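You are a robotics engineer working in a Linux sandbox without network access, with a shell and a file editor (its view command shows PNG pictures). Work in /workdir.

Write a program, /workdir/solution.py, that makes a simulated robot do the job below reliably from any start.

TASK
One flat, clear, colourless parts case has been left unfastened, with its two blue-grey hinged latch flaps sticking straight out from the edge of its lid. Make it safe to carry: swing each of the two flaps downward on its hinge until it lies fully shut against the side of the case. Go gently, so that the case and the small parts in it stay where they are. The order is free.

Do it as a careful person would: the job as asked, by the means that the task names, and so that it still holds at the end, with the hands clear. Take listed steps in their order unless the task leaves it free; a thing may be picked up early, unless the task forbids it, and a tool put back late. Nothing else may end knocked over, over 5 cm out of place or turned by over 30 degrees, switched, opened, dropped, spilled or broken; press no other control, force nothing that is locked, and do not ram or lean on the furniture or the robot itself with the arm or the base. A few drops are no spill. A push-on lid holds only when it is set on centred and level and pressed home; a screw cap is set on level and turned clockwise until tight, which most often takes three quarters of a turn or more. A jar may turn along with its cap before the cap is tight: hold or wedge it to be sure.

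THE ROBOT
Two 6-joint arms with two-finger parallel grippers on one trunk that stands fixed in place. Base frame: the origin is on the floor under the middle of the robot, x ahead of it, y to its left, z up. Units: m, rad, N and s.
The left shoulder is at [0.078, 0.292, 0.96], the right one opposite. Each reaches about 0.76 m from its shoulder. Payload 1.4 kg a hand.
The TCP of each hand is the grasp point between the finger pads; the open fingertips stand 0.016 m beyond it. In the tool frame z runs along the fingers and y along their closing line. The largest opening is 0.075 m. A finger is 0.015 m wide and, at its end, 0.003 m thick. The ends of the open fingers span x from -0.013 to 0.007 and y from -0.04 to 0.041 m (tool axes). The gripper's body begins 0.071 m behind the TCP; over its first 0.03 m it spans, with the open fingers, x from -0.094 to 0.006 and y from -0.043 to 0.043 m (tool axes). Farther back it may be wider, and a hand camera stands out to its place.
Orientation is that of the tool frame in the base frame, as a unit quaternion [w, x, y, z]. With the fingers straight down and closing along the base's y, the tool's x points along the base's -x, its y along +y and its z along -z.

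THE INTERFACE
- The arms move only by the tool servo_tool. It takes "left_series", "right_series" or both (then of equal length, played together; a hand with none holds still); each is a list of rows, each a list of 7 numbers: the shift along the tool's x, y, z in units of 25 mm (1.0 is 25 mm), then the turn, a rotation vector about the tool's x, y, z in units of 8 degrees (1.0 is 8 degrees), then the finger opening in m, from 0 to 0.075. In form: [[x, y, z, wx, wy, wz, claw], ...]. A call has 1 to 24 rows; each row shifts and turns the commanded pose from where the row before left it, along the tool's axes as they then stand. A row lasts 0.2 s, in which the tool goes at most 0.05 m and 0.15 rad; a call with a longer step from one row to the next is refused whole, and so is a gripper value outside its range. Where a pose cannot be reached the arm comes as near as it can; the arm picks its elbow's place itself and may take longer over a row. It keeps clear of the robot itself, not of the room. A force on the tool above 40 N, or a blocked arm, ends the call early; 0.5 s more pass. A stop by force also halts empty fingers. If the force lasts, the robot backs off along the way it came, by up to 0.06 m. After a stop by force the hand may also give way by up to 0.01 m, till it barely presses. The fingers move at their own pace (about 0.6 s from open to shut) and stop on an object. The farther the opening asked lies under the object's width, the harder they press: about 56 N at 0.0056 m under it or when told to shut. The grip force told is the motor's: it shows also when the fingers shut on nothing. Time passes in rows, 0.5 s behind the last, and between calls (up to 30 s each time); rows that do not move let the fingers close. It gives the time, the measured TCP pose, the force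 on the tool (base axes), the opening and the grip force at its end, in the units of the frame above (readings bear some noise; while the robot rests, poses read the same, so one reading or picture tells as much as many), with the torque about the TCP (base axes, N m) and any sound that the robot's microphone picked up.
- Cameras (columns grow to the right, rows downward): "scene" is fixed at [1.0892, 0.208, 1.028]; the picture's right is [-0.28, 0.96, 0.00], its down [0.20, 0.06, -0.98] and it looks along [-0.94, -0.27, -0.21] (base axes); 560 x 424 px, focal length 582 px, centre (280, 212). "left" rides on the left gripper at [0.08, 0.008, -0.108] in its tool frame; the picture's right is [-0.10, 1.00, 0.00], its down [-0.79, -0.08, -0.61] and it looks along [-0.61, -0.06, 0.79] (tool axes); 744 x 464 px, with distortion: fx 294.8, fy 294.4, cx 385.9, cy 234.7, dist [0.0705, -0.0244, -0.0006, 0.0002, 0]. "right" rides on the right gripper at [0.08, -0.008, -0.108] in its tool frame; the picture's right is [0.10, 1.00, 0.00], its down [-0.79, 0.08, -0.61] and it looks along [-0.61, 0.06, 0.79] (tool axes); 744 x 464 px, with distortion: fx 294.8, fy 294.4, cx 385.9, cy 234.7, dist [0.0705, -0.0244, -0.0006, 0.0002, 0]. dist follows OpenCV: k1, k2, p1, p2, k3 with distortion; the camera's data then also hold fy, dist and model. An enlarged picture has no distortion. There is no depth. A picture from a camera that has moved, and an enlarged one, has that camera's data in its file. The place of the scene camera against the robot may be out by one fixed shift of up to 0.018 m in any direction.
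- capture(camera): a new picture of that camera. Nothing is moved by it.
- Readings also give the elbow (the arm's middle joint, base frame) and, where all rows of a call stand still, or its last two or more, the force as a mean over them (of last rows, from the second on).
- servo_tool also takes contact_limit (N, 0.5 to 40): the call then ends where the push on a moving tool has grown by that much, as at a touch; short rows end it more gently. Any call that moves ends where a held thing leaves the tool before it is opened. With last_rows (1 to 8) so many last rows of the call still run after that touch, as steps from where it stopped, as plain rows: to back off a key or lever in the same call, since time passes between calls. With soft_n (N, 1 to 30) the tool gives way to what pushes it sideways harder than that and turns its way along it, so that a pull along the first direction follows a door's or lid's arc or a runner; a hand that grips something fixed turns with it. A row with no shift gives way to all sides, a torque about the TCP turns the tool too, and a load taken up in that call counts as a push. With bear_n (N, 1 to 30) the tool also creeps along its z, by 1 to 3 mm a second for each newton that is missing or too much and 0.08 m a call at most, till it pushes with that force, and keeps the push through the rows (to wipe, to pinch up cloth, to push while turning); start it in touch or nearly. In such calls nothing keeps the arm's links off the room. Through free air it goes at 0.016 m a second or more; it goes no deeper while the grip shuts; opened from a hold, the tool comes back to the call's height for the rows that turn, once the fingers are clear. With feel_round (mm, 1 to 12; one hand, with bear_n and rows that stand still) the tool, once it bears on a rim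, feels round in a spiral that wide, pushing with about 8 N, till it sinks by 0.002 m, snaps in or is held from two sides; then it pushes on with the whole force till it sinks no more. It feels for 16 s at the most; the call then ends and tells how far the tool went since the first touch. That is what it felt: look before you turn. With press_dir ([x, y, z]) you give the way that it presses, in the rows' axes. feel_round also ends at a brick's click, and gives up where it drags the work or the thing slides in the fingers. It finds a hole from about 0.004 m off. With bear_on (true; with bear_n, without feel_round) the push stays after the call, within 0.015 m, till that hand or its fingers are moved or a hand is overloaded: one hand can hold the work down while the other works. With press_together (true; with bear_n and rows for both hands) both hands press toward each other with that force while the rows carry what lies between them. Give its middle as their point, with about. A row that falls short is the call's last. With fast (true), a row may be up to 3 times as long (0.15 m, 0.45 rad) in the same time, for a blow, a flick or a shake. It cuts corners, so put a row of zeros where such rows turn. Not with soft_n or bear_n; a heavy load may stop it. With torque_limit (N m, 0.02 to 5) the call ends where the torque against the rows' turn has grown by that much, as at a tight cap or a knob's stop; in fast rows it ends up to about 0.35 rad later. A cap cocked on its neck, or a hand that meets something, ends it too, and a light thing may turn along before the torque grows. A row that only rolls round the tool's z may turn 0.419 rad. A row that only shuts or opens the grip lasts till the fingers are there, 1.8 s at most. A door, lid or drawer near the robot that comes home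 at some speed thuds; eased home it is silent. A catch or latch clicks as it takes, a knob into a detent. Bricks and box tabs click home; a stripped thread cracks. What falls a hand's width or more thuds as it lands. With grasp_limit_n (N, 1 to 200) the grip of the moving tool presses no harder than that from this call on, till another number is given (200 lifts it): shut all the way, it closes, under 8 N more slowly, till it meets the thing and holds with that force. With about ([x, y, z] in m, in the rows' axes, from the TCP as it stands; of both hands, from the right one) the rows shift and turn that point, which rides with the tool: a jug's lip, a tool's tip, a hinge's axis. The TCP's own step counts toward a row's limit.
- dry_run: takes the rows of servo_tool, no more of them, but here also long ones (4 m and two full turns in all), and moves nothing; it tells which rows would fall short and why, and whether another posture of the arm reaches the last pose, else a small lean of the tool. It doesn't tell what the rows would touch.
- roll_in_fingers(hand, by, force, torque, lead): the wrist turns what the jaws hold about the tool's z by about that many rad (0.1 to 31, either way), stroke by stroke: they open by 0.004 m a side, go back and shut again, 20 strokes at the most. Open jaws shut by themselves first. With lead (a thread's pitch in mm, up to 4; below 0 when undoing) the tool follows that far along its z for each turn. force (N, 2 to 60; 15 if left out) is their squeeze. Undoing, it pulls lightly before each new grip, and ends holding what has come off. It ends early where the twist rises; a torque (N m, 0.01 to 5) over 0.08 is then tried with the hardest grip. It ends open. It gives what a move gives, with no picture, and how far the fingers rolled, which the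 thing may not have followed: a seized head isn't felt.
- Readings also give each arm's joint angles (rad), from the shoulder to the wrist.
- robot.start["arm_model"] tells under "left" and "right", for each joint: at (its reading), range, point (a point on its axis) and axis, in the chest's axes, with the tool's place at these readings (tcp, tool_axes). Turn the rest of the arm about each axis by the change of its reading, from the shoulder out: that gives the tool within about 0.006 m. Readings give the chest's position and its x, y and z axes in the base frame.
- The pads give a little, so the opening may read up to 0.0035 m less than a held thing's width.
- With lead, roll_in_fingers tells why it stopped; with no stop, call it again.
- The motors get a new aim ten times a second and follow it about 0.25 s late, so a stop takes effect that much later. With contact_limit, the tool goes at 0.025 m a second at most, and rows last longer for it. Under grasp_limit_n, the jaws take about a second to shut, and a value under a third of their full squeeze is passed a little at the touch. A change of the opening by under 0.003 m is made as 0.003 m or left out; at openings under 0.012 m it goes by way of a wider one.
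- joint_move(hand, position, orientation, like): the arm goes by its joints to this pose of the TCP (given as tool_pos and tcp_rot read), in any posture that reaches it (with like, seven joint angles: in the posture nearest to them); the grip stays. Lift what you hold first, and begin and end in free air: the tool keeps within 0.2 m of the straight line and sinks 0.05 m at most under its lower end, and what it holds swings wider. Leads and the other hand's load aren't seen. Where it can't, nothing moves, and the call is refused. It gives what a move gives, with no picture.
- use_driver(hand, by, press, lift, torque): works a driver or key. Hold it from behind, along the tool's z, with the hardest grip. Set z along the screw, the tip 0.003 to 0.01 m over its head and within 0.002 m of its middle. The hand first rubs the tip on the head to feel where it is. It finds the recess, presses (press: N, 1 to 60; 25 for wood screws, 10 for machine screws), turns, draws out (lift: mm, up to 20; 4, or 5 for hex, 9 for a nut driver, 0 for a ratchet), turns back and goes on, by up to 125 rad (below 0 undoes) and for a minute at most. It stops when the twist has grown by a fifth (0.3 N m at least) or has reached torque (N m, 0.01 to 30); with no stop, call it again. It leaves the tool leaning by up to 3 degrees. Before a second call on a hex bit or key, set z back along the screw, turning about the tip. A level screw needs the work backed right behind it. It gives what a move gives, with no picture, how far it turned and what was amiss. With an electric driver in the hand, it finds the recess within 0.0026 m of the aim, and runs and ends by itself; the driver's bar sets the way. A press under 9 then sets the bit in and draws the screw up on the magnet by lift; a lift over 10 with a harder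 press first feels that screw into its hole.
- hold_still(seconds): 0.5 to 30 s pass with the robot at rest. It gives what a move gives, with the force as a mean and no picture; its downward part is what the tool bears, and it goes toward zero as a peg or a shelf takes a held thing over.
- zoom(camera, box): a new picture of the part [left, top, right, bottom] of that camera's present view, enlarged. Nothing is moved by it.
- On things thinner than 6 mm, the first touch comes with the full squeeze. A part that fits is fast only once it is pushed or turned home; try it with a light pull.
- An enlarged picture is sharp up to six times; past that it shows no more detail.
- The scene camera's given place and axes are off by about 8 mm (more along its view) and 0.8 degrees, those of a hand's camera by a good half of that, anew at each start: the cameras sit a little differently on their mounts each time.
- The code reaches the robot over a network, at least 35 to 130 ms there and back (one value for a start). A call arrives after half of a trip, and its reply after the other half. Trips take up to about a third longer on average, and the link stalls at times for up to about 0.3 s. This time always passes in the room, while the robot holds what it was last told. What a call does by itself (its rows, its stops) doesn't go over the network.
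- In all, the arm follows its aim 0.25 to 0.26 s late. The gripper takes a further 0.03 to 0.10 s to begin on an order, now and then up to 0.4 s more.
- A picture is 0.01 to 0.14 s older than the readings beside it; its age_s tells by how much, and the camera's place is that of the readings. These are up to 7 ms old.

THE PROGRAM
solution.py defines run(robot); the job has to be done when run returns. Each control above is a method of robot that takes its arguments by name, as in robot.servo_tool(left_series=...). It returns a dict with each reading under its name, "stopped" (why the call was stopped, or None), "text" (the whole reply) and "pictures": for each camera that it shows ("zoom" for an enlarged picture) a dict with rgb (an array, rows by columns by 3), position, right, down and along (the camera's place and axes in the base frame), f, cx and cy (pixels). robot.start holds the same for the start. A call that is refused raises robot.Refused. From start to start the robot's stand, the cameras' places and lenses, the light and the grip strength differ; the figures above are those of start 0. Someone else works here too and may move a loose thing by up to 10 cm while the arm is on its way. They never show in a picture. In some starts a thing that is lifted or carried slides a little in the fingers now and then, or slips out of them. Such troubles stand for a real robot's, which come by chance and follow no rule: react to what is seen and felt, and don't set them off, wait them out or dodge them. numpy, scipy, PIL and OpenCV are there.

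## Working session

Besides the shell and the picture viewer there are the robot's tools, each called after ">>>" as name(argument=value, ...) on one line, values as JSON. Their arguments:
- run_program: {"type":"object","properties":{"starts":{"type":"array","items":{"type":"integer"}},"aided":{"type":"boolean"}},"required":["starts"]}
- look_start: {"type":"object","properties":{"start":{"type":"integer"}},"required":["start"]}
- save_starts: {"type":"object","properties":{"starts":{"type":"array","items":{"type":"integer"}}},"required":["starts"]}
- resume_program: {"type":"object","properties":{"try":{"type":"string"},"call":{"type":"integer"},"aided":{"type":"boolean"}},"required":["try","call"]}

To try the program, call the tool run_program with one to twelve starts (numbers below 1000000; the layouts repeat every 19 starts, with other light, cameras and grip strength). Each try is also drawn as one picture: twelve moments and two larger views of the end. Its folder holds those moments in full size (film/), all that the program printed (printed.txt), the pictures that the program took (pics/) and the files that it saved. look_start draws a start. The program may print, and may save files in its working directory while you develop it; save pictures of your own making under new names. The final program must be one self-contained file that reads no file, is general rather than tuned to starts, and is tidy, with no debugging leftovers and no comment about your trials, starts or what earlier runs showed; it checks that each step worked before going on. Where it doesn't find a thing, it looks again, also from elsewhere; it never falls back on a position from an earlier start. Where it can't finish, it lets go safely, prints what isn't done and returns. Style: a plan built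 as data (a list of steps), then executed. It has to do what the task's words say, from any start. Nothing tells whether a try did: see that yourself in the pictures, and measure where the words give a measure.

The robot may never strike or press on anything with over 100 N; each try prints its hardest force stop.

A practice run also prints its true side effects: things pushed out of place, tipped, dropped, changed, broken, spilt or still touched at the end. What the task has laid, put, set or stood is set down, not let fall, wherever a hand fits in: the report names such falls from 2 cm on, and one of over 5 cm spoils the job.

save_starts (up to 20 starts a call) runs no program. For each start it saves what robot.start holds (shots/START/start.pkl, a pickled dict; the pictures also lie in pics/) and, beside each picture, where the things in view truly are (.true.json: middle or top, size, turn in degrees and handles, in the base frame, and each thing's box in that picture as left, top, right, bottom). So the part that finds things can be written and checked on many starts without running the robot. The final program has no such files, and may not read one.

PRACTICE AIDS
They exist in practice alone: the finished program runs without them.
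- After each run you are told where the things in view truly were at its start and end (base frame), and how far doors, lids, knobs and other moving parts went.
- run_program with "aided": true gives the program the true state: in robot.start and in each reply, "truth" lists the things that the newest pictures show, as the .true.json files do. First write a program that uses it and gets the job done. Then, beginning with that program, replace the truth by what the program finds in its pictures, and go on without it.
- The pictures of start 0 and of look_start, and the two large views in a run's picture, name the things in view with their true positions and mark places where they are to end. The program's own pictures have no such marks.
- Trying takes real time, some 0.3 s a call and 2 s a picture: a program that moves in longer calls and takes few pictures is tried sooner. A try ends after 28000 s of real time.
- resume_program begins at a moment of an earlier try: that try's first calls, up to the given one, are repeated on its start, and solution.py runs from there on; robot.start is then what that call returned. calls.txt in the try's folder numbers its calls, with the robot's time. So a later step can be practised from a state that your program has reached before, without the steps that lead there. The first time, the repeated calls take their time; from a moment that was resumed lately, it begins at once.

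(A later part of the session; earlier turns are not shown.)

View /workdir/pics/scenes.png

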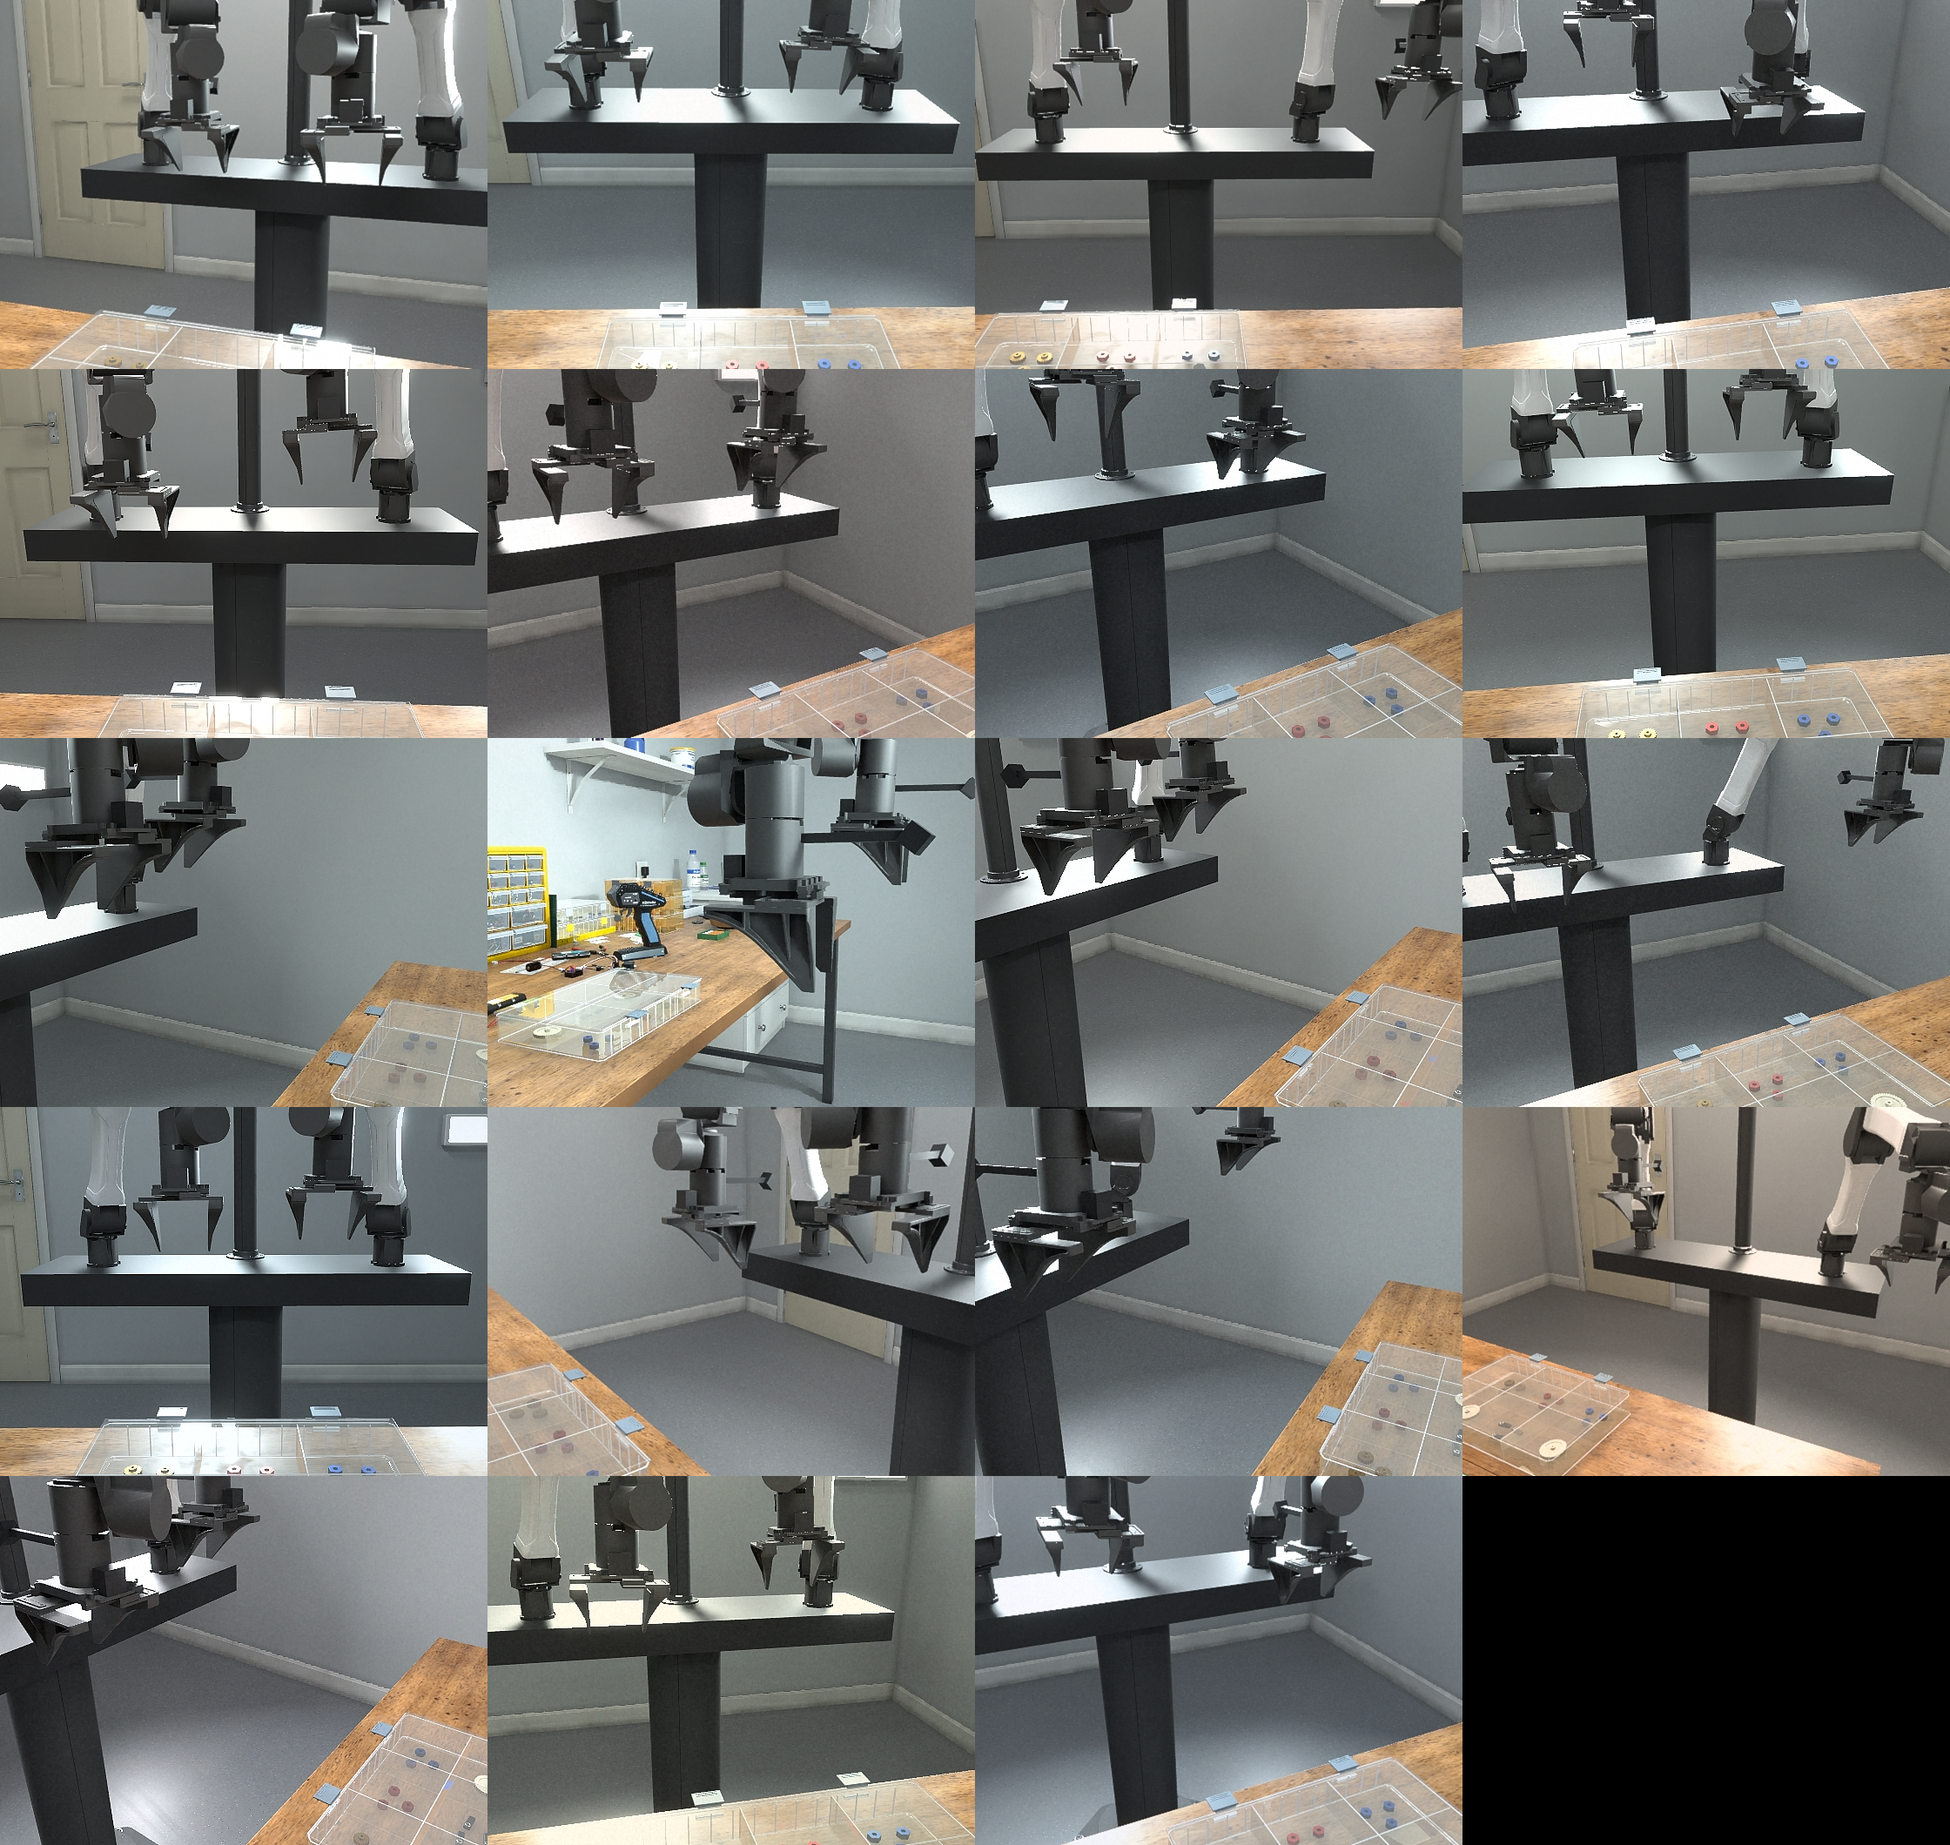

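View /workdir/pics/lefts.png

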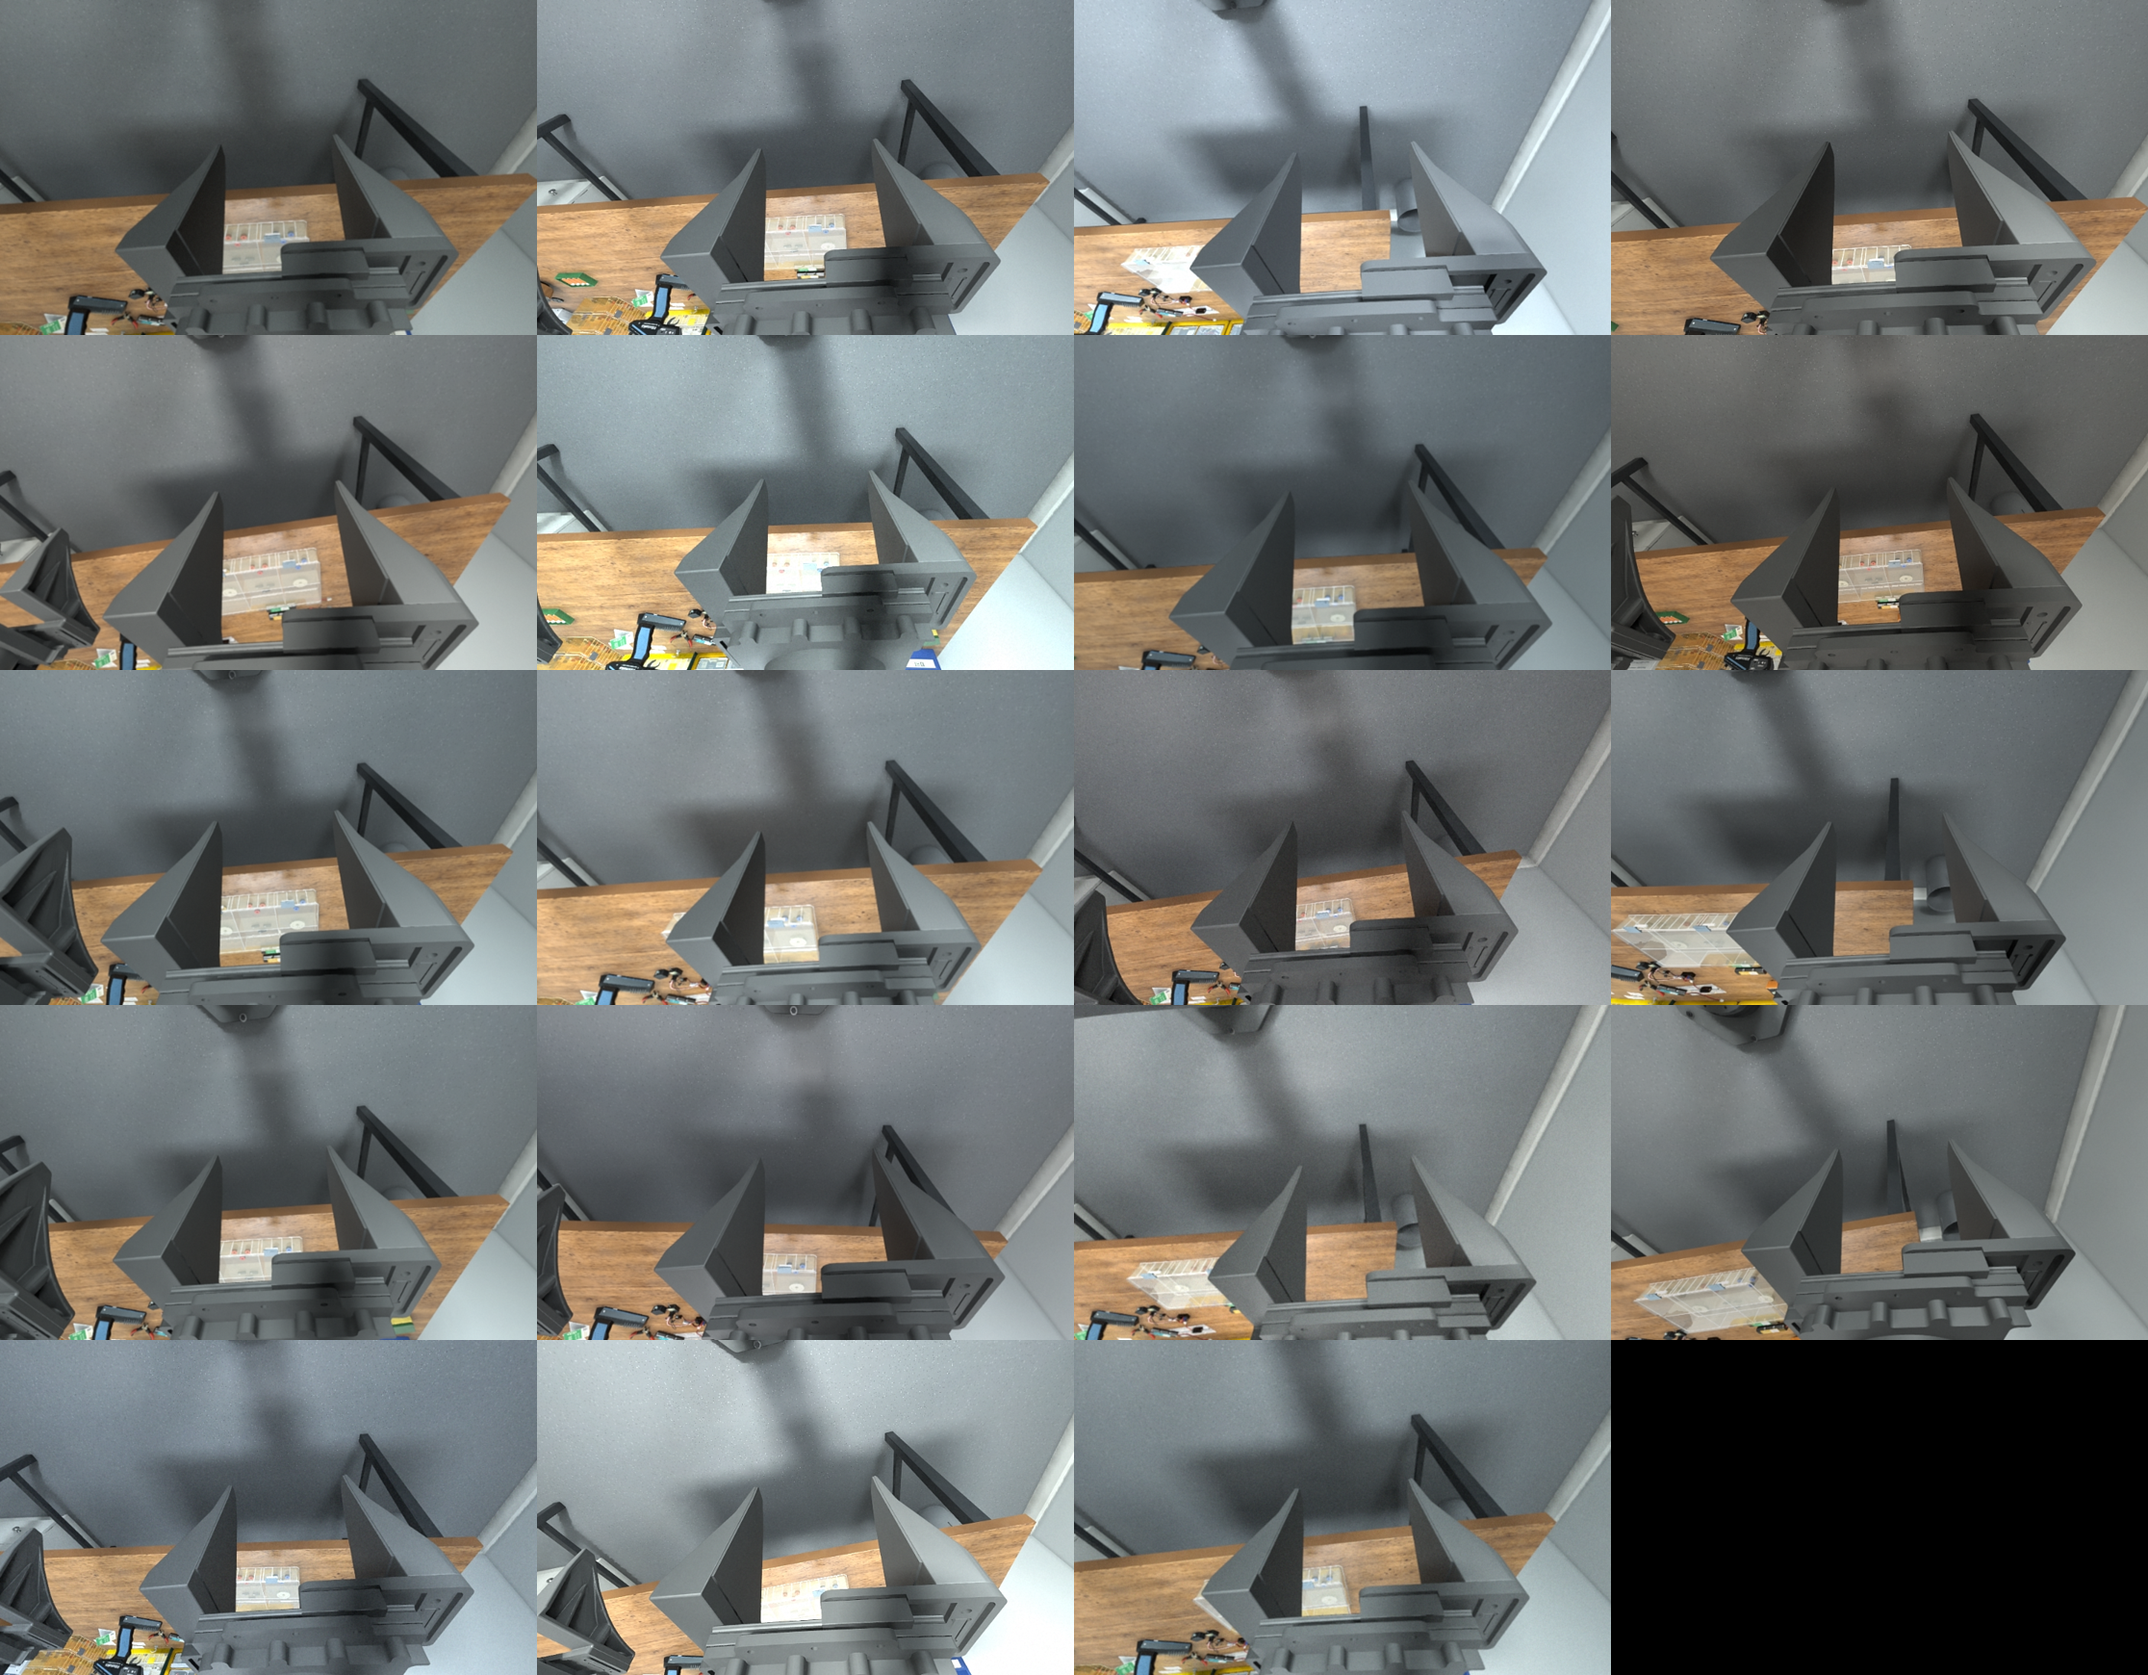

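```bash
cd /workdir; cat > kin.py <<'E'
import pickle,numpy as np
from scipy.spatial.transform import Rotation as Ro
from scipy.optimize import least_squares
d=pickle.load(open('/workdir/shots/0/start.pkl','rb'))
M=d['arm_model'];C=np.array(d['chest position'])
def fk(hand,q):
    m=M[hand];R=np.eye(3);t=np.zeros(3)
    for i in range(7):
        a=np.array(m['axis'][i]);p=np.array(m['point'][i])
        if not a.any():continue
        r=Ro.from_rotvec(a/np.linalg.norm(a)*(q[i]-m['at'][i])).as_matrix()
        t=t+R@(p-r@p);R=R@r
    return R@np.array(m['tcp'])+t+C,R@np.array(m['tool_axes']).T
def ik(hand,p,R):
    m=M[hand];rg=np.array(m['range']);rg[2]=[-1e-6,1e-6]
    def f(q):
        pp,RR=fk(hand,q);return np.r_[pp-p,0.2*Ro.from_matrix(RR@R.T).as_rotvec()]
    s=least_squares(f,np.array(m['at']),bounds=(rg[:,0],rg[:,1]))
    return s.x,np.linalg.norm(s.fun)
DOWN=np.array([[-1,0,0],[0,1,0],[0,0,-1.]])
def ori(lean,yaw=0,roll=0):
    return Ro.from_euler('z',yaw,degrees=True).as_matrix()@Ro.from_euler('y',-lean,degrees=True).as_matrix()@DOWN@Ro.from_euler('z',roll,degrees=True).as_matrix()
if __name__=='__main__':
    np.set_printoptions(precision=2,suppress=True)
    for p in ([.62,.13,.79],[.685,.03,.78],[.685,.08,.78],[.685,-.05,.79],[.75,0,.81]):
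        for lean in (20,30,40,50,60,75,90):
            for yaw in (0,-25):
                q,e=ik('left',np.array(p),ori(lean,yaw))
                print(p,lean,yaw,q,round(e,4))
E
python3 kin.py
```

```text
[0.62, 0.13, 0.79] 20 0 [0.3  1.3  0.   0.52 0.94 1.67 0.28] 0.0125
[0.62, 0.13, 0.79] 20 -25 [ 0.29  1.3   0.    0.52  0.93  1.52 -0.14] 0.0117
[0.62, 0.13, 0.79] 30 0 [0.32 1.13 0.   0.88 0.62 1.73 0.28] 0.0004
[0.62, 0.13, 0.79] 30 -25 [ 0.28  1.12  0.    0.91  0.59  1.49 -0.13] 0.0003
[0.62, 0.13, 0.79] 40 0 [0.34 0.98 0.   1.25 0.24 1.78 0.26] 0.0
[0.62, 0.13, 0.79] 40 -25 [ 0.27  0.97  0.    1.28  0.2   1.47 -0.12] 0.0
[0.62, 0.13, 0.79] 50 0 [ 0.35  0.91  0.    1.5  -0.11  1.84  0.23] 0.0
[0.62, 0.13, 0.79] 50 -25 [ 0.27  0.89  0.    1.54 -0.16  1.44 -0.11] 0.0
[0.62, 0.13, 0.79] 60 0 [ 0.37  0.89  0.    1.69 -0.45  1.89  0.19] 0.0
[0.62, 0.13, 0.79] 60 -25 [ 0.26  0.88  0.    1.72 -0.5   1.42 -0.09] 0.0
[0.62, 0.13, 0.79] 75 0 [ 0.39  0.97  0.    1.84 -0.96  1.95  0.11] 0.0
[0.62, 0.13, 0.79] 75 -25 [ 0.25  0.96  0.    1.88 -1.    1.39 -0.05] 0.0
[0.62, 0.13, 0.79] 90 0 [ 0.41  1.15  0.    1.85 -1.43  1.98  0.  ] 0.0002
[0.62, 0.13, 0.79] 90 -25 [ 0.24  1.14  0.    1.89 -1.46  1.37 -0.  ] 0.0001
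[0.685, 0.03, 0.78] 20 0 [0.42 1.46 0.   0.31 0.78 1.71 0.38] 0.0707
[0.685, 0.03, 0.78] 20 -25 [ 0.41  1.46  0.    0.31  0.76  1.56 -0.03] 0.0688
[0.685, 0.03, 0.78] 30 0 [0.43 1.46 0.   0.33 0.68 1.77 0.36] 0.0469
[0.685, 0.03, 0.78] 30 -25 [ 0.41  1.46  0.    0.35  0.66  1.56 -0.02] 0.043
[0.685, 0.03, 0.78] 40 0 [0.45 1.46 0.   0.37 0.57 1.85 0.34] 0.0239
[0.685, 0.03, 0.78] 40 -25 [ 0.4   1.44  0.    0.41  0.53  1.55 -0.02] 0.0181
[0.685, 0.03, 0.78] 50 0 [0.47 1.39 0.   0.57 0.34 1.92 0.31] 0.0058
[0.685, 0.03, 0.78] 50 -25 [ 0.4   1.33  0.    0.7   0.23  1.55 -0.02] 0.002
[0.685, 0.03, 0.78] 60 0 [ 0.49  1.29  0.    0.89 -0.03  1.99  0.26] 0.0002
[0.685, 0.03, 0.78] 60 -25 [ 0.4   1.23  0.    1.04 -0.17  1.54 -0.02] 0.0
[0.685, 0.03, 0.78] 75 0 [ 0.52  1.28  0.    1.17 -0.57  2.07  0.15] 0.0
[0.685, 0.03, 0.78] 75 -25 [ 0.4   1.23  0.    1.29 -0.69  1.54 -0.01] 0.0
[0.685, 0.03, 0.78] 90 0 [ 0.53  1.41  0.    1.19 -1.03  2.1  -0.  ] 0.0
[0.685, 0.03, 0.78] 90 -25 [ 0.4   1.35  0.    1.33 -1.11  1.53 -0.  ] 0.0
[0.685, 0.08, 0.78] 20 0 [0.35 1.44 0.   0.34 0.81 1.68 0.31] 0.0585
[0.685, 0.08, 0.78] 20 -25 [ 0.34  1.44  0.    0.34  0.8   1.54 -0.09] 0.0573
[0.685, 0.08, 0.78] 30 0 [0.36 1.43 0.   0.39 0.7  1.74 0.3 ] 0.0342
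[0.685, 0.08, 0.78] 30 -25 [ 0.33  1.42  0.    0.4   0.68  1.52 -0.09] 0.0317
[0.685, 0.08, 0.78] 40 0 [0.38 1.4  0.   0.48 0.56 1.81 0.29] 0.0114
[0.685, 0.08, 0.78] 40 -25 [ 0.33  1.37  0.    0.53  0.51  1.5  -0.08] 0.0085
[0.685, 0.08, 0.78] 50 0 [0.4  1.27 0.   0.82 0.22 1.87 0.26] 0.0006
[0.685, 0.08, 0.78] 50 -25 [ 0.32  1.23  0.    0.91  0.13  1.48 -0.07] 0.0002
[0.685, 0.08, 0.78] 60 0 [ 0.41  1.18  0.    1.12 -0.17  1.93  0.22] 0.0
[0.685, 0.08, 0.78] 60 -25 [ 0.32  1.15  0.    1.2  -0.25  1.47 -0.06] 0.0
[0.685, 0.08, 0.78] 75 0 [ 0.43  1.2   0.    1.35 -0.69  1.99  0.12] 0.0
[0.685, 0.08, 0.78] 75 -25 [ 0.31  1.17  0.    1.42 -0.76  1.45 -0.03] 0.0
[0.685, 0.08, 0.78] 90 0 [ 0.45  1.34  0.    1.37 -1.14  2.02 -0.  ] 0.0
[0.685, 0.08, 0.78] 90 -25 [ 0.31  1.31  0.    1.44 -1.18  1.44 -0.  ] 0.0
[0.685, -0.05, 0.79] 20 0 [0.52 1.48 0.   0.28 0.72 1.74 0.47] 0.0956
[0.685, -0.05, 0.79] 20 -25 [0.51 1.48 0.   0.28 0.69 1.6  0.07] 0.0927
[0.685, -0.05, 0.79] 30 0 [0.54 1.49 0.   0.29 0.63 1.82 0.44] 0.0732
[0.685, -0.05, 0.79] 30 -25 [0.52 1.48 0.   0.3  0.59 1.61 0.06] 0.0672
[0.685, -0.05, 0.79] 40 0 [0.56 1.5  0.   0.3  0.53 1.9  0.4 ] 0.0515
[0.685, -0.05, 0.79] 40 -25 [0.52 1.49 0.   0.31 0.49 1.62 0.06] 0.0424
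[0.685, -0.05, 0.79] 50 0 [0.58 1.51 0.   0.33 0.4  1.98 0.37] 0.0312
[0.685, -0.05, 0.79] 50 -25 [0.52 1.48 0.   0.39 0.33 1.63 0.05] 0.0193
[0.685, -0.05, 0.79] 60 0 [0.61 1.5  0.   0.43 0.2  2.07 0.32] 0.0138
[0.685, -0.05, 0.79] 60 -25 [0.53 1.41 0.   0.62 0.05 1.65 0.04] 0.0032
[0.685, -0.05, 0.79] 75 0 [ 0.63  1.47  0.    0.7  -0.28  2.18  0.19] 0.0012
[0.685, -0.05, 0.79] 75 -25 [ 0.53  1.34  0.    0.99 -0.5   1.66  0.02] 0.0
[0.685, -0.05, 0.79] 90 0 [ 0.65  1.57  0.    0.76 -0.76  2.22  0.  ] 0.0004
[0.685, -0.05, 0.79] 90 -25 [ 0.53  1.44  0.    1.06 -0.93  1.67 -0.  ] 0.0
[0.75, 0, 0.81] 20 0 [0.42 1.46 0.   0.28 0.64 1.7  0.37] 0.1199
[0.75, 0, 0.81] 20 -25 [ 0.41  1.47  0.    0.28  0.62  1.56 -0.02] 0.1181
[0.75, 0, 0.81] 30 0 [0.43 1.47 0.   0.29 0.54 1.76 0.34] 0.0968
[0.75, 0, 0.81] 30 -25 [ 0.41  1.47  0.    0.29  0.52  1.56 -0.02] 0.0931
[0.75, 0, 0.81] 40 0 [0.45 1.49 0.   0.3  0.44 1.83 0.31] 0.0745
[0.75, 0, 0.81] 40 -25 [ 0.41  1.48  0.    0.31  0.41  1.55 -0.02] 0.0689
[0.75, 0, 0.81] 50 0 [0.46 1.51 0.   0.32 0.31 1.89 0.27] 0.0536
[0.75, 0, 0.81] 50 -25 [ 0.41  1.5   0.    0.34  0.28  1.55 -0.02] 0.046
[0.75, 0, 0.81] 60 0 [0.48 1.54 0.   0.34 0.17 1.95 0.23] 0.0345
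[0.75, 0, 0.81] 60 -25 [ 0.41  1.51  0.    0.38  0.13  1.55 -0.01] 0.025
[0.75, 0, 0.81] 75 0 [ 0.5   1.58  0.    0.42 -0.15  2.03  0.13] 0.0132
[0.75, 0, 0.81] 75 -25 [ 0.4   1.5   0.    0.56 -0.24  1.54 -0.01] 0.0039
[0.75, 0, 0.81] 90 0 [ 0.52  1.66  0.    0.48 -0.56  2.07  0.  ] 0.0073
[0.75, 0, 0.81] 90 -25 [ 0.4   1.56  0.    0.7  -0.69  1.54 -0.  ] 0.0006
```

```bash
cd /workdir; python3 -c "
from PIL import Image
a=Image.open('shots/9/pics/000_scene.png').resize((1400,1060),Image.LANCZOS);a.save('pics/s9.png')"
```

```text
(no output)
```

View /workdir/pics/s9.png

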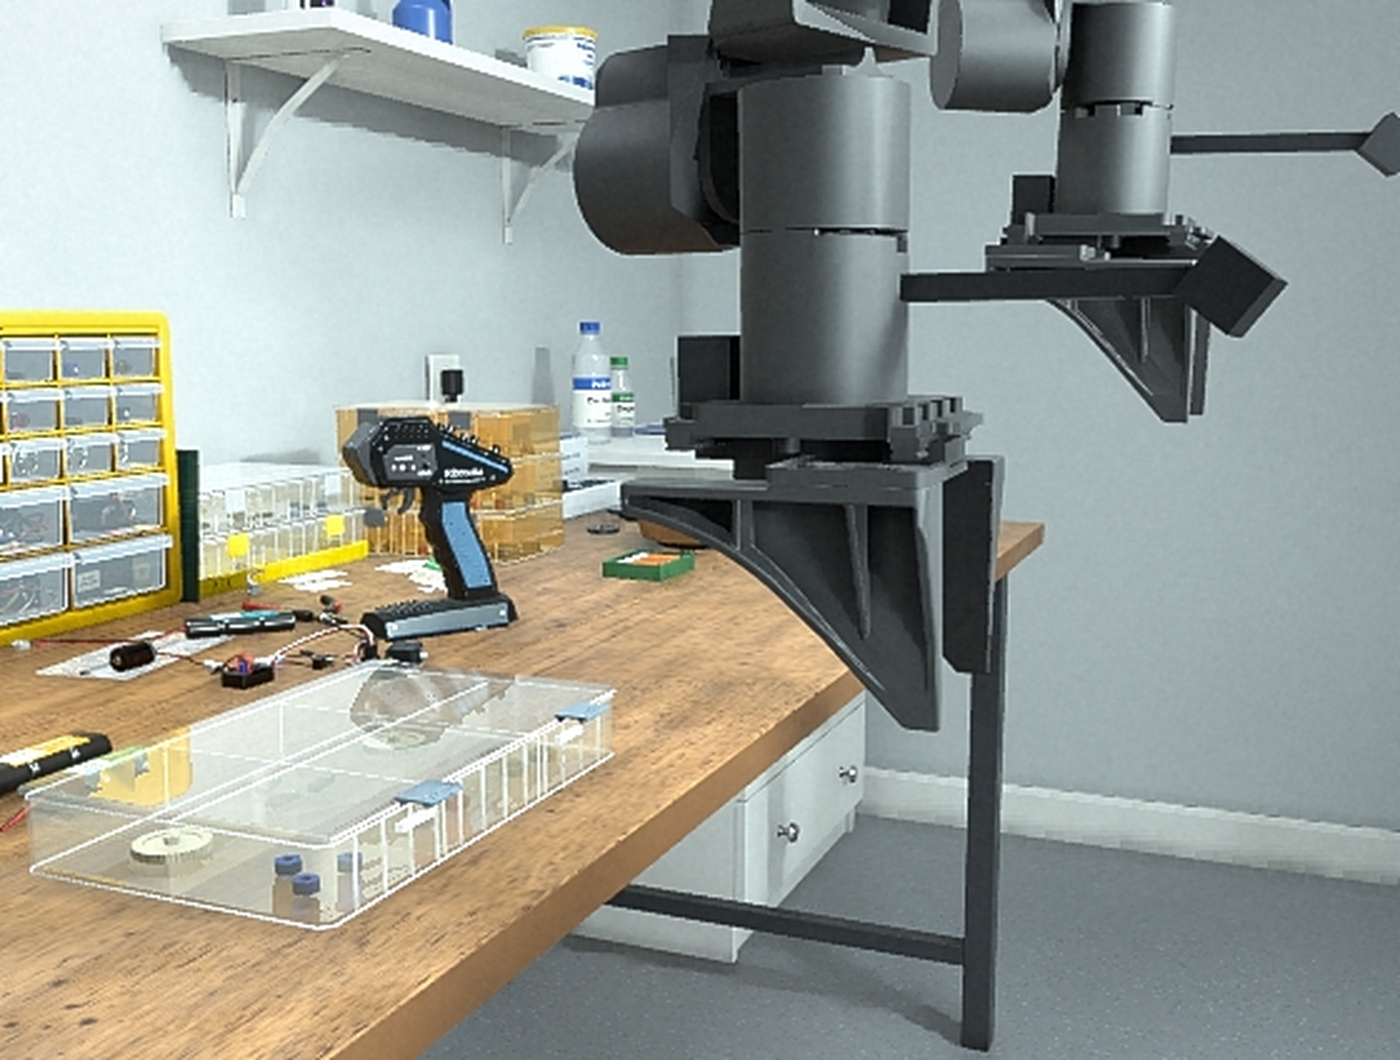

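```bash
cd /workdir; cat > devlib.py <<'E'
import numpy as np, pickle, cv2
from scipy.spatial.transform import Rotation as Ro
np.set_printoptions(precision=4,suppress=True,linewidth=160)
DOWN=np.diag([-1.,1,-1])
def ori(lean,yaw=0,roll=0):
    return Ro.from_euler('z',yaw,degrees=True).as_matrix()@Ro.from_euler('y',-lean,degrees=True).as_matrix()@DOWN@Ro.from_euler('z',roll,degrees=True).as_matrix()
def pose(r,h):
    w,x,y,z=r[h+'_tcp_rot'];return np.array(r[h+'_tool_pos'],float),Ro.from_quat([x,y,z,w]).as_matrix()
class Dev:
    def __init__(s,robot):
        s.r=robot;s.last=robot.start;s.log=[];s.cmd={h:pose(robot.start,h) for h in('left','right')};s.claw={'left':.075,'right':.075}
        s.keep('start',robot.start)
    def keep(s,tag,r):
        s.log.append((tag,r));return r
    def save(s):
        pickle.dump(s.log,open('log.pkl','wb'))
    def rows(s,h,p1,R1,n,claw):
        p0,R0=s.cmd[h];rv=Ro.from_matrix(R0.T@R1).as_rotvec()/n;out=[];R=R0
        for i in range(n):
            out.append([float(v) for v in [*(R.T@(p1-p0)/n/.025),*(rv/np.radians(8)),claw]]);R=R@Ro.from_rotvec(rv).as_matrix()
        return out
    def go(s,tag,step=.03,**T):
        kw={k:T.pop(k) for k in list(T) if k not in('left','right')}
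        n=1
        for h,t in T.items():
            p0,R0=s.cmd[h]
            n=max(n,int(np.ceil(np.linalg.norm(t[0]-p0)/step)),int(np.ceil(Ro.from_matrix(R0.T@t[1]).magnitude()/.12)))
        n=min(n,24)
        for h,t in T.items():
            if len(t)>2:s.claw[h]=t[2]
            kw[h+'_series']=s.rows(h,np.array(t[0]),t[1],n,s.claw[h])
        r=s.r.servo_tool(**kw);s.last=r;s.keep(tag,r)
        for h,t in T.items():
            s.cmd[h]=(np.array(t[0],float),t[1]);p,R=pose(r,h)
            print(tag,h,'t',r['clock'],'cmd',np.array(t[0]),'err mm',np.round(1e3*(p-t[0]),1),'rot',np.round(np.degrees(Ro.from_matrix(R@t[1].T).as_rotvec()),1),'F',r[h+'_force'],'w',r[h+'_gripper_width'],r['stopped'],list(r.get('pictures',{})),[l for l in r['text'].split('\n') if 'sound' in l.lower() or 'click' in l.lower()])
        return r
def flaps(r):
    return {t['name'].split()[-2]:t for t in r['truth'] if 'latch' in t['name']}
E
cat > solution.py <<'E'
import sys;sys.path.insert(0,'/workdir')
from devlib import *
def run(robot):
    D=Dev(robot)
    F=flaps(robot.start);print(F)
    pl=np.array(F['left']['pivot']);pr=np.array(F['right']['pivot'])
    r=D.go('survey',left=(np.array([.46,.14,.95]),ori(25)),right=(np.array([.46,-.14,.95]),ori(25)))
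    print(r['text']);print(r.keys())
    D.go('zero',left=D.cmd['left'],right=D.cmd['right'])
    D.go('zero',left=D.cmd['left'],right=D.cmd['right'])
    D.go('shut',left=(*D.cmd['left'],0),right=(*D.cmd['right'],0))
    for c in('left','right'):D.keep('cap',robot.capture(camera=c))
    D.go('near',left=(pl+[-.07,0,.05],ori(55)),right=(pr+[-.07,0,.05],ori(55)))
    for c in('left','right'):D.keep('cap',robot.capture(camera=c))
    r=D.go('near2',left=(pl+[-.05,0,.03],ori(55)),right=(pr+[-.05,0,.03],ori(55)))
    for c in('left','right'):
        D.keep('cap',robot.capture(camera=c))
        z=D.keep('zoom',robot.zoom(camera=c,box=[286,80,486,230]));print(z['text'],{k:v for k,v in z['pictures']['zoom'].items() if k!='rgb'},z['pictures']['zoom']['rgb'].shape)
    for d in ([0,0,.002],[0,0,.002],[0,0,.002],[0,0,.002],[0,0,-.002],[0,0,-.002],[0,0,-.002],[0,0,-.002],[-.002,0,0],[-.002,0,0],[-.002,0,0],[.002,0,0],[.002,0,0],[.002,0,0]):
        D.go('small',left=(D.cmd['left'][0]+d,ori(55)))
    D.save()
E
```

```text
(no output)
```

>>> run_program(starts=[2], aided=true)

```text
start 2: the program ran to its end; ended at 21 s after 28 calls; force stops 0; side effects: none; picture: runs/003_start2/film.png
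truly, at the start (base frame, m): upper clear parts case left latch middle [0.676, 0.03, 0.797], turned to 90.0 degrees (shut 0.0, open 90.0); upper clear parts case right latch middle [0.676, -0.131, 0.797], turned to 90.0 degrees (shut 0.0, open 90.0)
truly, at the end (base frame, m): upper clear parts case left latch middle [0.676, 0.03, 0.797], turned to 90.0 degrees (shut 0.0, open 90.0); upper clear parts case right latch middle [0.676, -0.131, 0.797], turned to 90.0 degrees (shut 0.0, open 90.0); wheel hex middle [0.723, 0.034, 0.756], turned -113.0 degrees; wheel hex middle [0.725, 0.066, 0.756], turned -105.0 degrees; brass pinion middle [0.725, -0.133, 0.757], turned -71.0 degrees; brass pinion middle [0.723, -0.165, 0.757], turned -98.0 degrees; wheel hex middle [0.725, -0.033, 0.756], turned -96.0 degrees; wheel hex middle [0.749, 0.049, 0.756], turned -104.0 degrees; wheel hex middle [0.723, -0.065, 0.756], turned -80.0 degrees; brass pinion middle [0.749, -0.15, 0.757], turned -97.0 degrees; wheel hex middle [0.749, -0.05, 0.756], turned -98.0 degrees; upper clear parts case lid middle [0.78, -0.05, 0.794], turned to -0.0 degrees (shut 0.0, open 115.0); upper clear parts case middle [0.778, -0.05, 0.77], turned -90.0 degrees; cream spur gear middle [0.822, 0.049, 0.757], turned -90.0 degrees; rod end middle [0.817, -0.033, 0.755], turned -94.0 degrees; cream spur gear middle [0.822, -0.15, 0.757], turned -90.0 degrees
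truly, parts that move: upper clear parts case left latch turns from 0 (shut) to 90 (open) degrees: 90 at the start, 90 to 90 on the way, 90 at the end; upper clear parts case right latch turns from 0 (shut) to 90 (open) degrees: 90 at the start, 90 to 90 on the way, 90 at the end; upper clear parts case lid turns from 0 (shut) to 115 (open) degrees: -0 at the start, -0 to -0 on the way, -0 at the end
1] rot [-0.4 -0.2  0. ] F [-10.8, 6.8, 1.1] w 0.0 None [] []
near2 right t 9.6 cmd [ 0.636 -0.131  0.823] err mm [-6.2  0.8  2.1] rot [ 0.2  0.4 -0.2] F [-8.4, -3.5, 1.4] w 0.0 None [] []
3.13 times; it has an f, cx and cy of its own {'position': array([0.5004, 0.0362, 0.8223]), 'right': array([0.0528, 0.996 , 0.0713]), 'down': array([-0.0549, -0.0684,  0.9962]), 'along': array([ 0.9971, -0.0565,  0.0511]), 'f': 922.9, 'cx': 371.7, 'cy': 476.3, 'age_s': 0.022} (462, 744, 3)
3.13 times; it has an f, cx and cy of its own {'position': array([ 0.4951, -0.1375,  0.8214]), 'right': array([-0.053 ,  0.9956, -0.0776]), 'down': array([-0.0419,  0.0755,  0.9963]), 'along': array([0.9978, 0.056 , 0.0377]), 'f': 922.9, 'cx': 371.7, 'cy': 476.3, 'age_s': 0.023} (462, 744, 3)
small left t 10.8 cmd [0.637 0.03  0.825] err mm [-2.  -1.2  1.8] rot [-0.5 -0.3  0.1] F [-5.0, 2.3, -0.4] w 0.0 None [] []
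small left t 11.6 cmd [0.637 0.03  0.827] err mm [-0.8 -1.2  1.9] rot [-0.5 -0.3  0.1] F [-5.8, 2.3, 0.1] w 0.0 None [] []
small left t 12.4 cmd [0.637 0.03  0.829] err mm [-0.3 -1.4  1.4] rot [-0.5 -0.3  0.1] F [-4.2, 2.4, 0.7] w 0.0 None [] []
small left t 13.2 cmd [0.637 0.03  0.831] err mm [-0.5 -1.1 -0.7] rot [-0.4 -0.2  0.2] F [-2.4, 2.6, -0.8] w 0.0 None [] []
small left t 14.0 cmd [0.637 0.03  0.829] err mm [-0.6 -1.3  1.1] rot [-0.4 -0.2  0.2] F [-2.4, 1.8, 0.2] w 0.0 None [] []
small left t 14.8 cmd [0.637 0.03  0.827] err mm [-0.4 -1.3  3.1] rot [-0.4 -0.3  0.2] F [-4.6, 3.2, 1.7] w 0.0 None [] []
small left t 15.6 cmd [0.637 0.03  0.825] err mm [-0.6 -1.1  4.3] rot [-0.4 -0.2  0.2] F [-5.1, 3.0, 2.5] w 0.0 None [] []
small left t 16.4 cmd [0.637 0.03  0.823] err mm [-0.7 -1.   5. ] rot [-0.3 -0.1  0.1] F [-4.6, 2.7, 1.2] w 0.0 None [] []
small left t 17.2 cmd [0.635 0.03  0.823] err mm [ 1.8 -1.9  6. ] rot [-0.5 -0.4  0.1] F [1.8, -1.2, 0.4] w 0.0 None [] []
small left t 18.0 cmd [0.633 0.03  0.823] err mm [ 1.  -1.6  1.9] rot [-0.3 -0.1  0.1] F [5.7, -3.5, -0.5] w 0.0 None [] []
small left t 18.8 cmd [0.631 0.03  0.823] err mm [ 1.  -0.7 -1.5] rot [-0.2  0.2  0. ] F [3.8, -2.6, -0.4] w 0.0 None [] []
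small left t 19.6 cmd [0.633 0.03  0.823] err mm [-0.3  0.3 -1.9] rot [-0.1  0.3  0.2] F [1.9, -0.9, -0.7] w 0.0 None [] []
small left t 20.4 cmd [0.635 0.03  0.823] err mm [-2.4  0.1 -2.1] rot [-0.1  0.3  0.2] F [-2.5, 1.8, 0.9] w 0.0 None [] []
small left t 21.2 cmd [0.637 0.03  0.823] err mm [-0.6 -1.4  3.4] rot [-0.5 -0.4  0.1] F [-5.6, 3.3, 0.8] w 0.0 None [] []
```

```bash
cd /workdir; ls runs/003_start2 runs/003_start2/pics; head -c 5000 runs/003_start2/printed.txt | tail -c 4200; cat runs/003_start2/calls.txt | head -8 | cut -c1-200
```

```text
runs/003_start2:
calls.txt
film
film.png
log.pkl
pics
printed.txt
solution.py

runs/003_start2/pics:
000_left.json
000_left.png
000_right.json
000_right.png
000_scene.json
000_scene.png
006_left.json
006_left.png
007_right.json
007_right.png
009_left.json
009_left.png
010_right.json
010_right.png
012_left.json
012_left.png
013_zoom.json
013_zoom.png
014_right.json
014_right.png
015_zoom.json
015_zoom.png
0.002, 0.976, 0.0]
left_force: [2.7, -1.4, 0.6]
left_ft_torque: [0.0, 0.13, -0.06]
left_gripper_width: 0.075
left_grasp_force: 0.0
left_joint angles: [0.407, 0.38, 0.0, 1.494, 0.864, 1.735, 0.368]
left_elbow: [0.1689, 0.2529, 1.2051]
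right_tool_pos: [0.459, -0.1373, 0.9553]
right_tcp_rot: [0.219, 0.002, 0.976, 0.004]
right_force: [-0.7, 0.4, 2.0]
right_ft_torque: [0.01, 0.08, -0.03]
right_gripper_width: 0.075
right_grasp_force: 0.0
right_joint angles: [0.414, 0.387, 0.0, 1.471, 0.871, 1.735, 0.382]
right_elbow: [0.17, -0.252, 1.204]
left joints allow a turn about the tool's z of: [2.443, -1.745]
right joints allow a turn about the tool's z of: [1.745, -2.443]
chest position: [0.0001, -0.0, 0.9599]
chest axes: [[1.0, 0.0, 0.0], [0.0, 1.0, 0.0], [0.0, 0.0, 1.0]]
dict_keys(['stopped', 'text', 'clock', 'left_tool_pos', 'left_tcp_rot', 'left_force', 'left_ft_torque', 'left_gripper_width', 'left_grasp_force', 'left_joint angles', 'left_elbow', 'right_tool_pos', 'right_tcp_rot', 'right_force', 'right_ft_torque', 'right_gripper_width', 'right_grasp_force', 'right_joint angles', 'right_elbow', "left joints allow a turn about the tool's z of", "right joints allow a turn about the tool's z of", 'chest position', 'chest axes', 'truth', 'pictures'])
zero left t 4.0 cmd [0.46 0.14 0.95] err mm [-3.4  2.3  1.6] rot [ 0.   0.  -0.2] F [-2.6, 1.7, -0.8] w 0.075 None [] []
zero right t 4.0 cmd [ 0.46 -0.14  0.95] err mm [-1.   2.7  5.3] rot [ 0.6 -0.3 -0.1] F [-1.0, 0.4, 1.4] w 0.075 None [] []
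zero left t 4.8 cmd [0.46 0.14 0.95] err mm [-3.4  2.3  1.6] rot [ 0.   0.  -0.2] F [-3.0, 1.7, -0.5] w 0.075 None [] []
zero right t 4.8 cmd [ 0.46 -0.14  0.95] err mm [-1.1  2.7  5.2] rot [ 0.6 -0.3 -0.1] F [-0.5, 0.8, 2.3] w 0.075 None [] []
shut left t 6.2 cmd [0.46 0.14 0.95] err mm [-3.   2.5  1.7] rot [-0.2  0.  -0. ] F [-1.9, 0.6, -0.1] w 0.0 None [] []
shut right t 6.2 cmd [ 0.46 -0.14  0.95] err mm [-0.2  2.6  3.7] rot [ 0.6 -0.4 -0.1] F [1.1, 1.1, 1.2] w 0.0 None [] []
near left t 8.7 cmd [0.617 0.03  0.843] err mm [-1.6  1.9  1.8] rot [-0.6  0.2 -0.1] F [-7.2, 4.7, 0.6] w 0.0 None [] []
near right t 8.7 cmd [ 0.616 -0.131  0.843] err mm [-6.3  2.3  0.9] rot [0.4 0.6 0.3] F [-3.3, -1.2, 2.6] w 0.0 None [] []
near2 left t 9.6 cmd [0.637 0.03  0.823] err mm [-2.5 -1.   3.1] rot [-0.4 -0.2  0. ] F [-10.8, 6.8, 1.1] w 0.0 None [] []
near2 right t 9.6 cmd [ 0.636 -0.131  0.823] err mm [-6.2  0.8  2.1] rot [ 0.2  0.4 -0.2] F [-8.4, -3.5, 1.4] w 0.0 None [] []
3.13 times; it has an f, cx and cy of its own {'position': array([0.5004, 0.0362, 0.8223]), 'right': array([0.0528, 0.996 , 0.0713]), 'down': array([-0.0549, -0.0684,  0.9962]), 'along': array([ 0.9971, -0.0565,  0.0511]), 'f': 922.9, 'cx': 371.7, 'cy': 476.3, 'age_s': 0.022} (462, 744, 3)
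3.13 times; it has an f, cx and cy of its own {'position': array([ 0.4951, -0.1375,  0.8214]), 'right': array([-0.053 ,  0.9956, -0.0776]), 'down': array([-0.0419,  0.0755,  0.9963]), 'along': array([0.9978, 0.056 , 0.0377]), 'f': 922.9, 'cx': 371.7, 'cy': 476.3, 'age_s': 0.023} (462, 744, 3)
small left t 10.8 cmd [0.637 0.03  0.825] err mm [-2.  -1.2  1.8] rot [-0.5 -0.3  0.1] F [-5.0, 2.3, -0.4] w 0.0 None [] []
small left t 11.6 cmd [0.637 0.03  0.827] err mm [-0.8 -1.2  1.9] rot [-0.5 -0.3  0.1] F [-5.8, 2.3, 0.1] w 0.0 None [] []
small left t 12.4 cmd [0.637 0.03  0.829] err mm [-0.3 -1.4  1.4] rot [-0.5 -0.3  0.1] F [-4.2, 2.4, 0.7] w 0.0 None [] []
small left t 13.2 cmd [0.637 0.03  0.831] err mm [-0.5 -1.1 -0.7] rot [-0.4 -0.2  0.2] F [-2.4, 2.6, -0.8] w 0.0 None [] []
small left t 14.0 cmd [0.637 0.03  0.829] err mm [-0.6 -1.3  1.1] rot [-0.4 -0.2  0.2] F [-2.4, 1.8, 0.2] w 0.0 None [] []
small left t 14.8 cmd [0.637 0.03  0.827] err mm [-0.4 -1.3  3.1] rot [-0.4 -0.3  0.2] F [-4.6, 3.2, 1.7] w 0.0 None [] []
small left t 15.6 cmd [0.637 0.03  0.825] err mm [-0.6 -1.1  4.3] rot [-0.4 -0.2  0.2] F [-5.1, 3.0, 2.5] w 0.0 None [] []
small left t 16.4 cmd [0.637 0.03  0.823] err mm [-0.7 -1.   5. ] rot [-0.3 -0.1  0.1] F [-4.6, 2.7, 1.2] w 0.0 None [] []
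small left t 17.2 cmd [0.635 0.03  0.823] err mm [ 1.8 -1.9  6. ] rot [-0.5 -0.4  0.1] F [1.8, -1.2, 0.4] w 0.0 None [] []
small left t 18.0 cmd [0.1 3.2 s servo_tool
2 4.0 s servo_tool
3 4.8 s servo_tool
4 6.2 s servo_tool
5 6.2 s capture
6 6.3 s capture
7 8.7 s servo_tool
8 8.7 s capture
```

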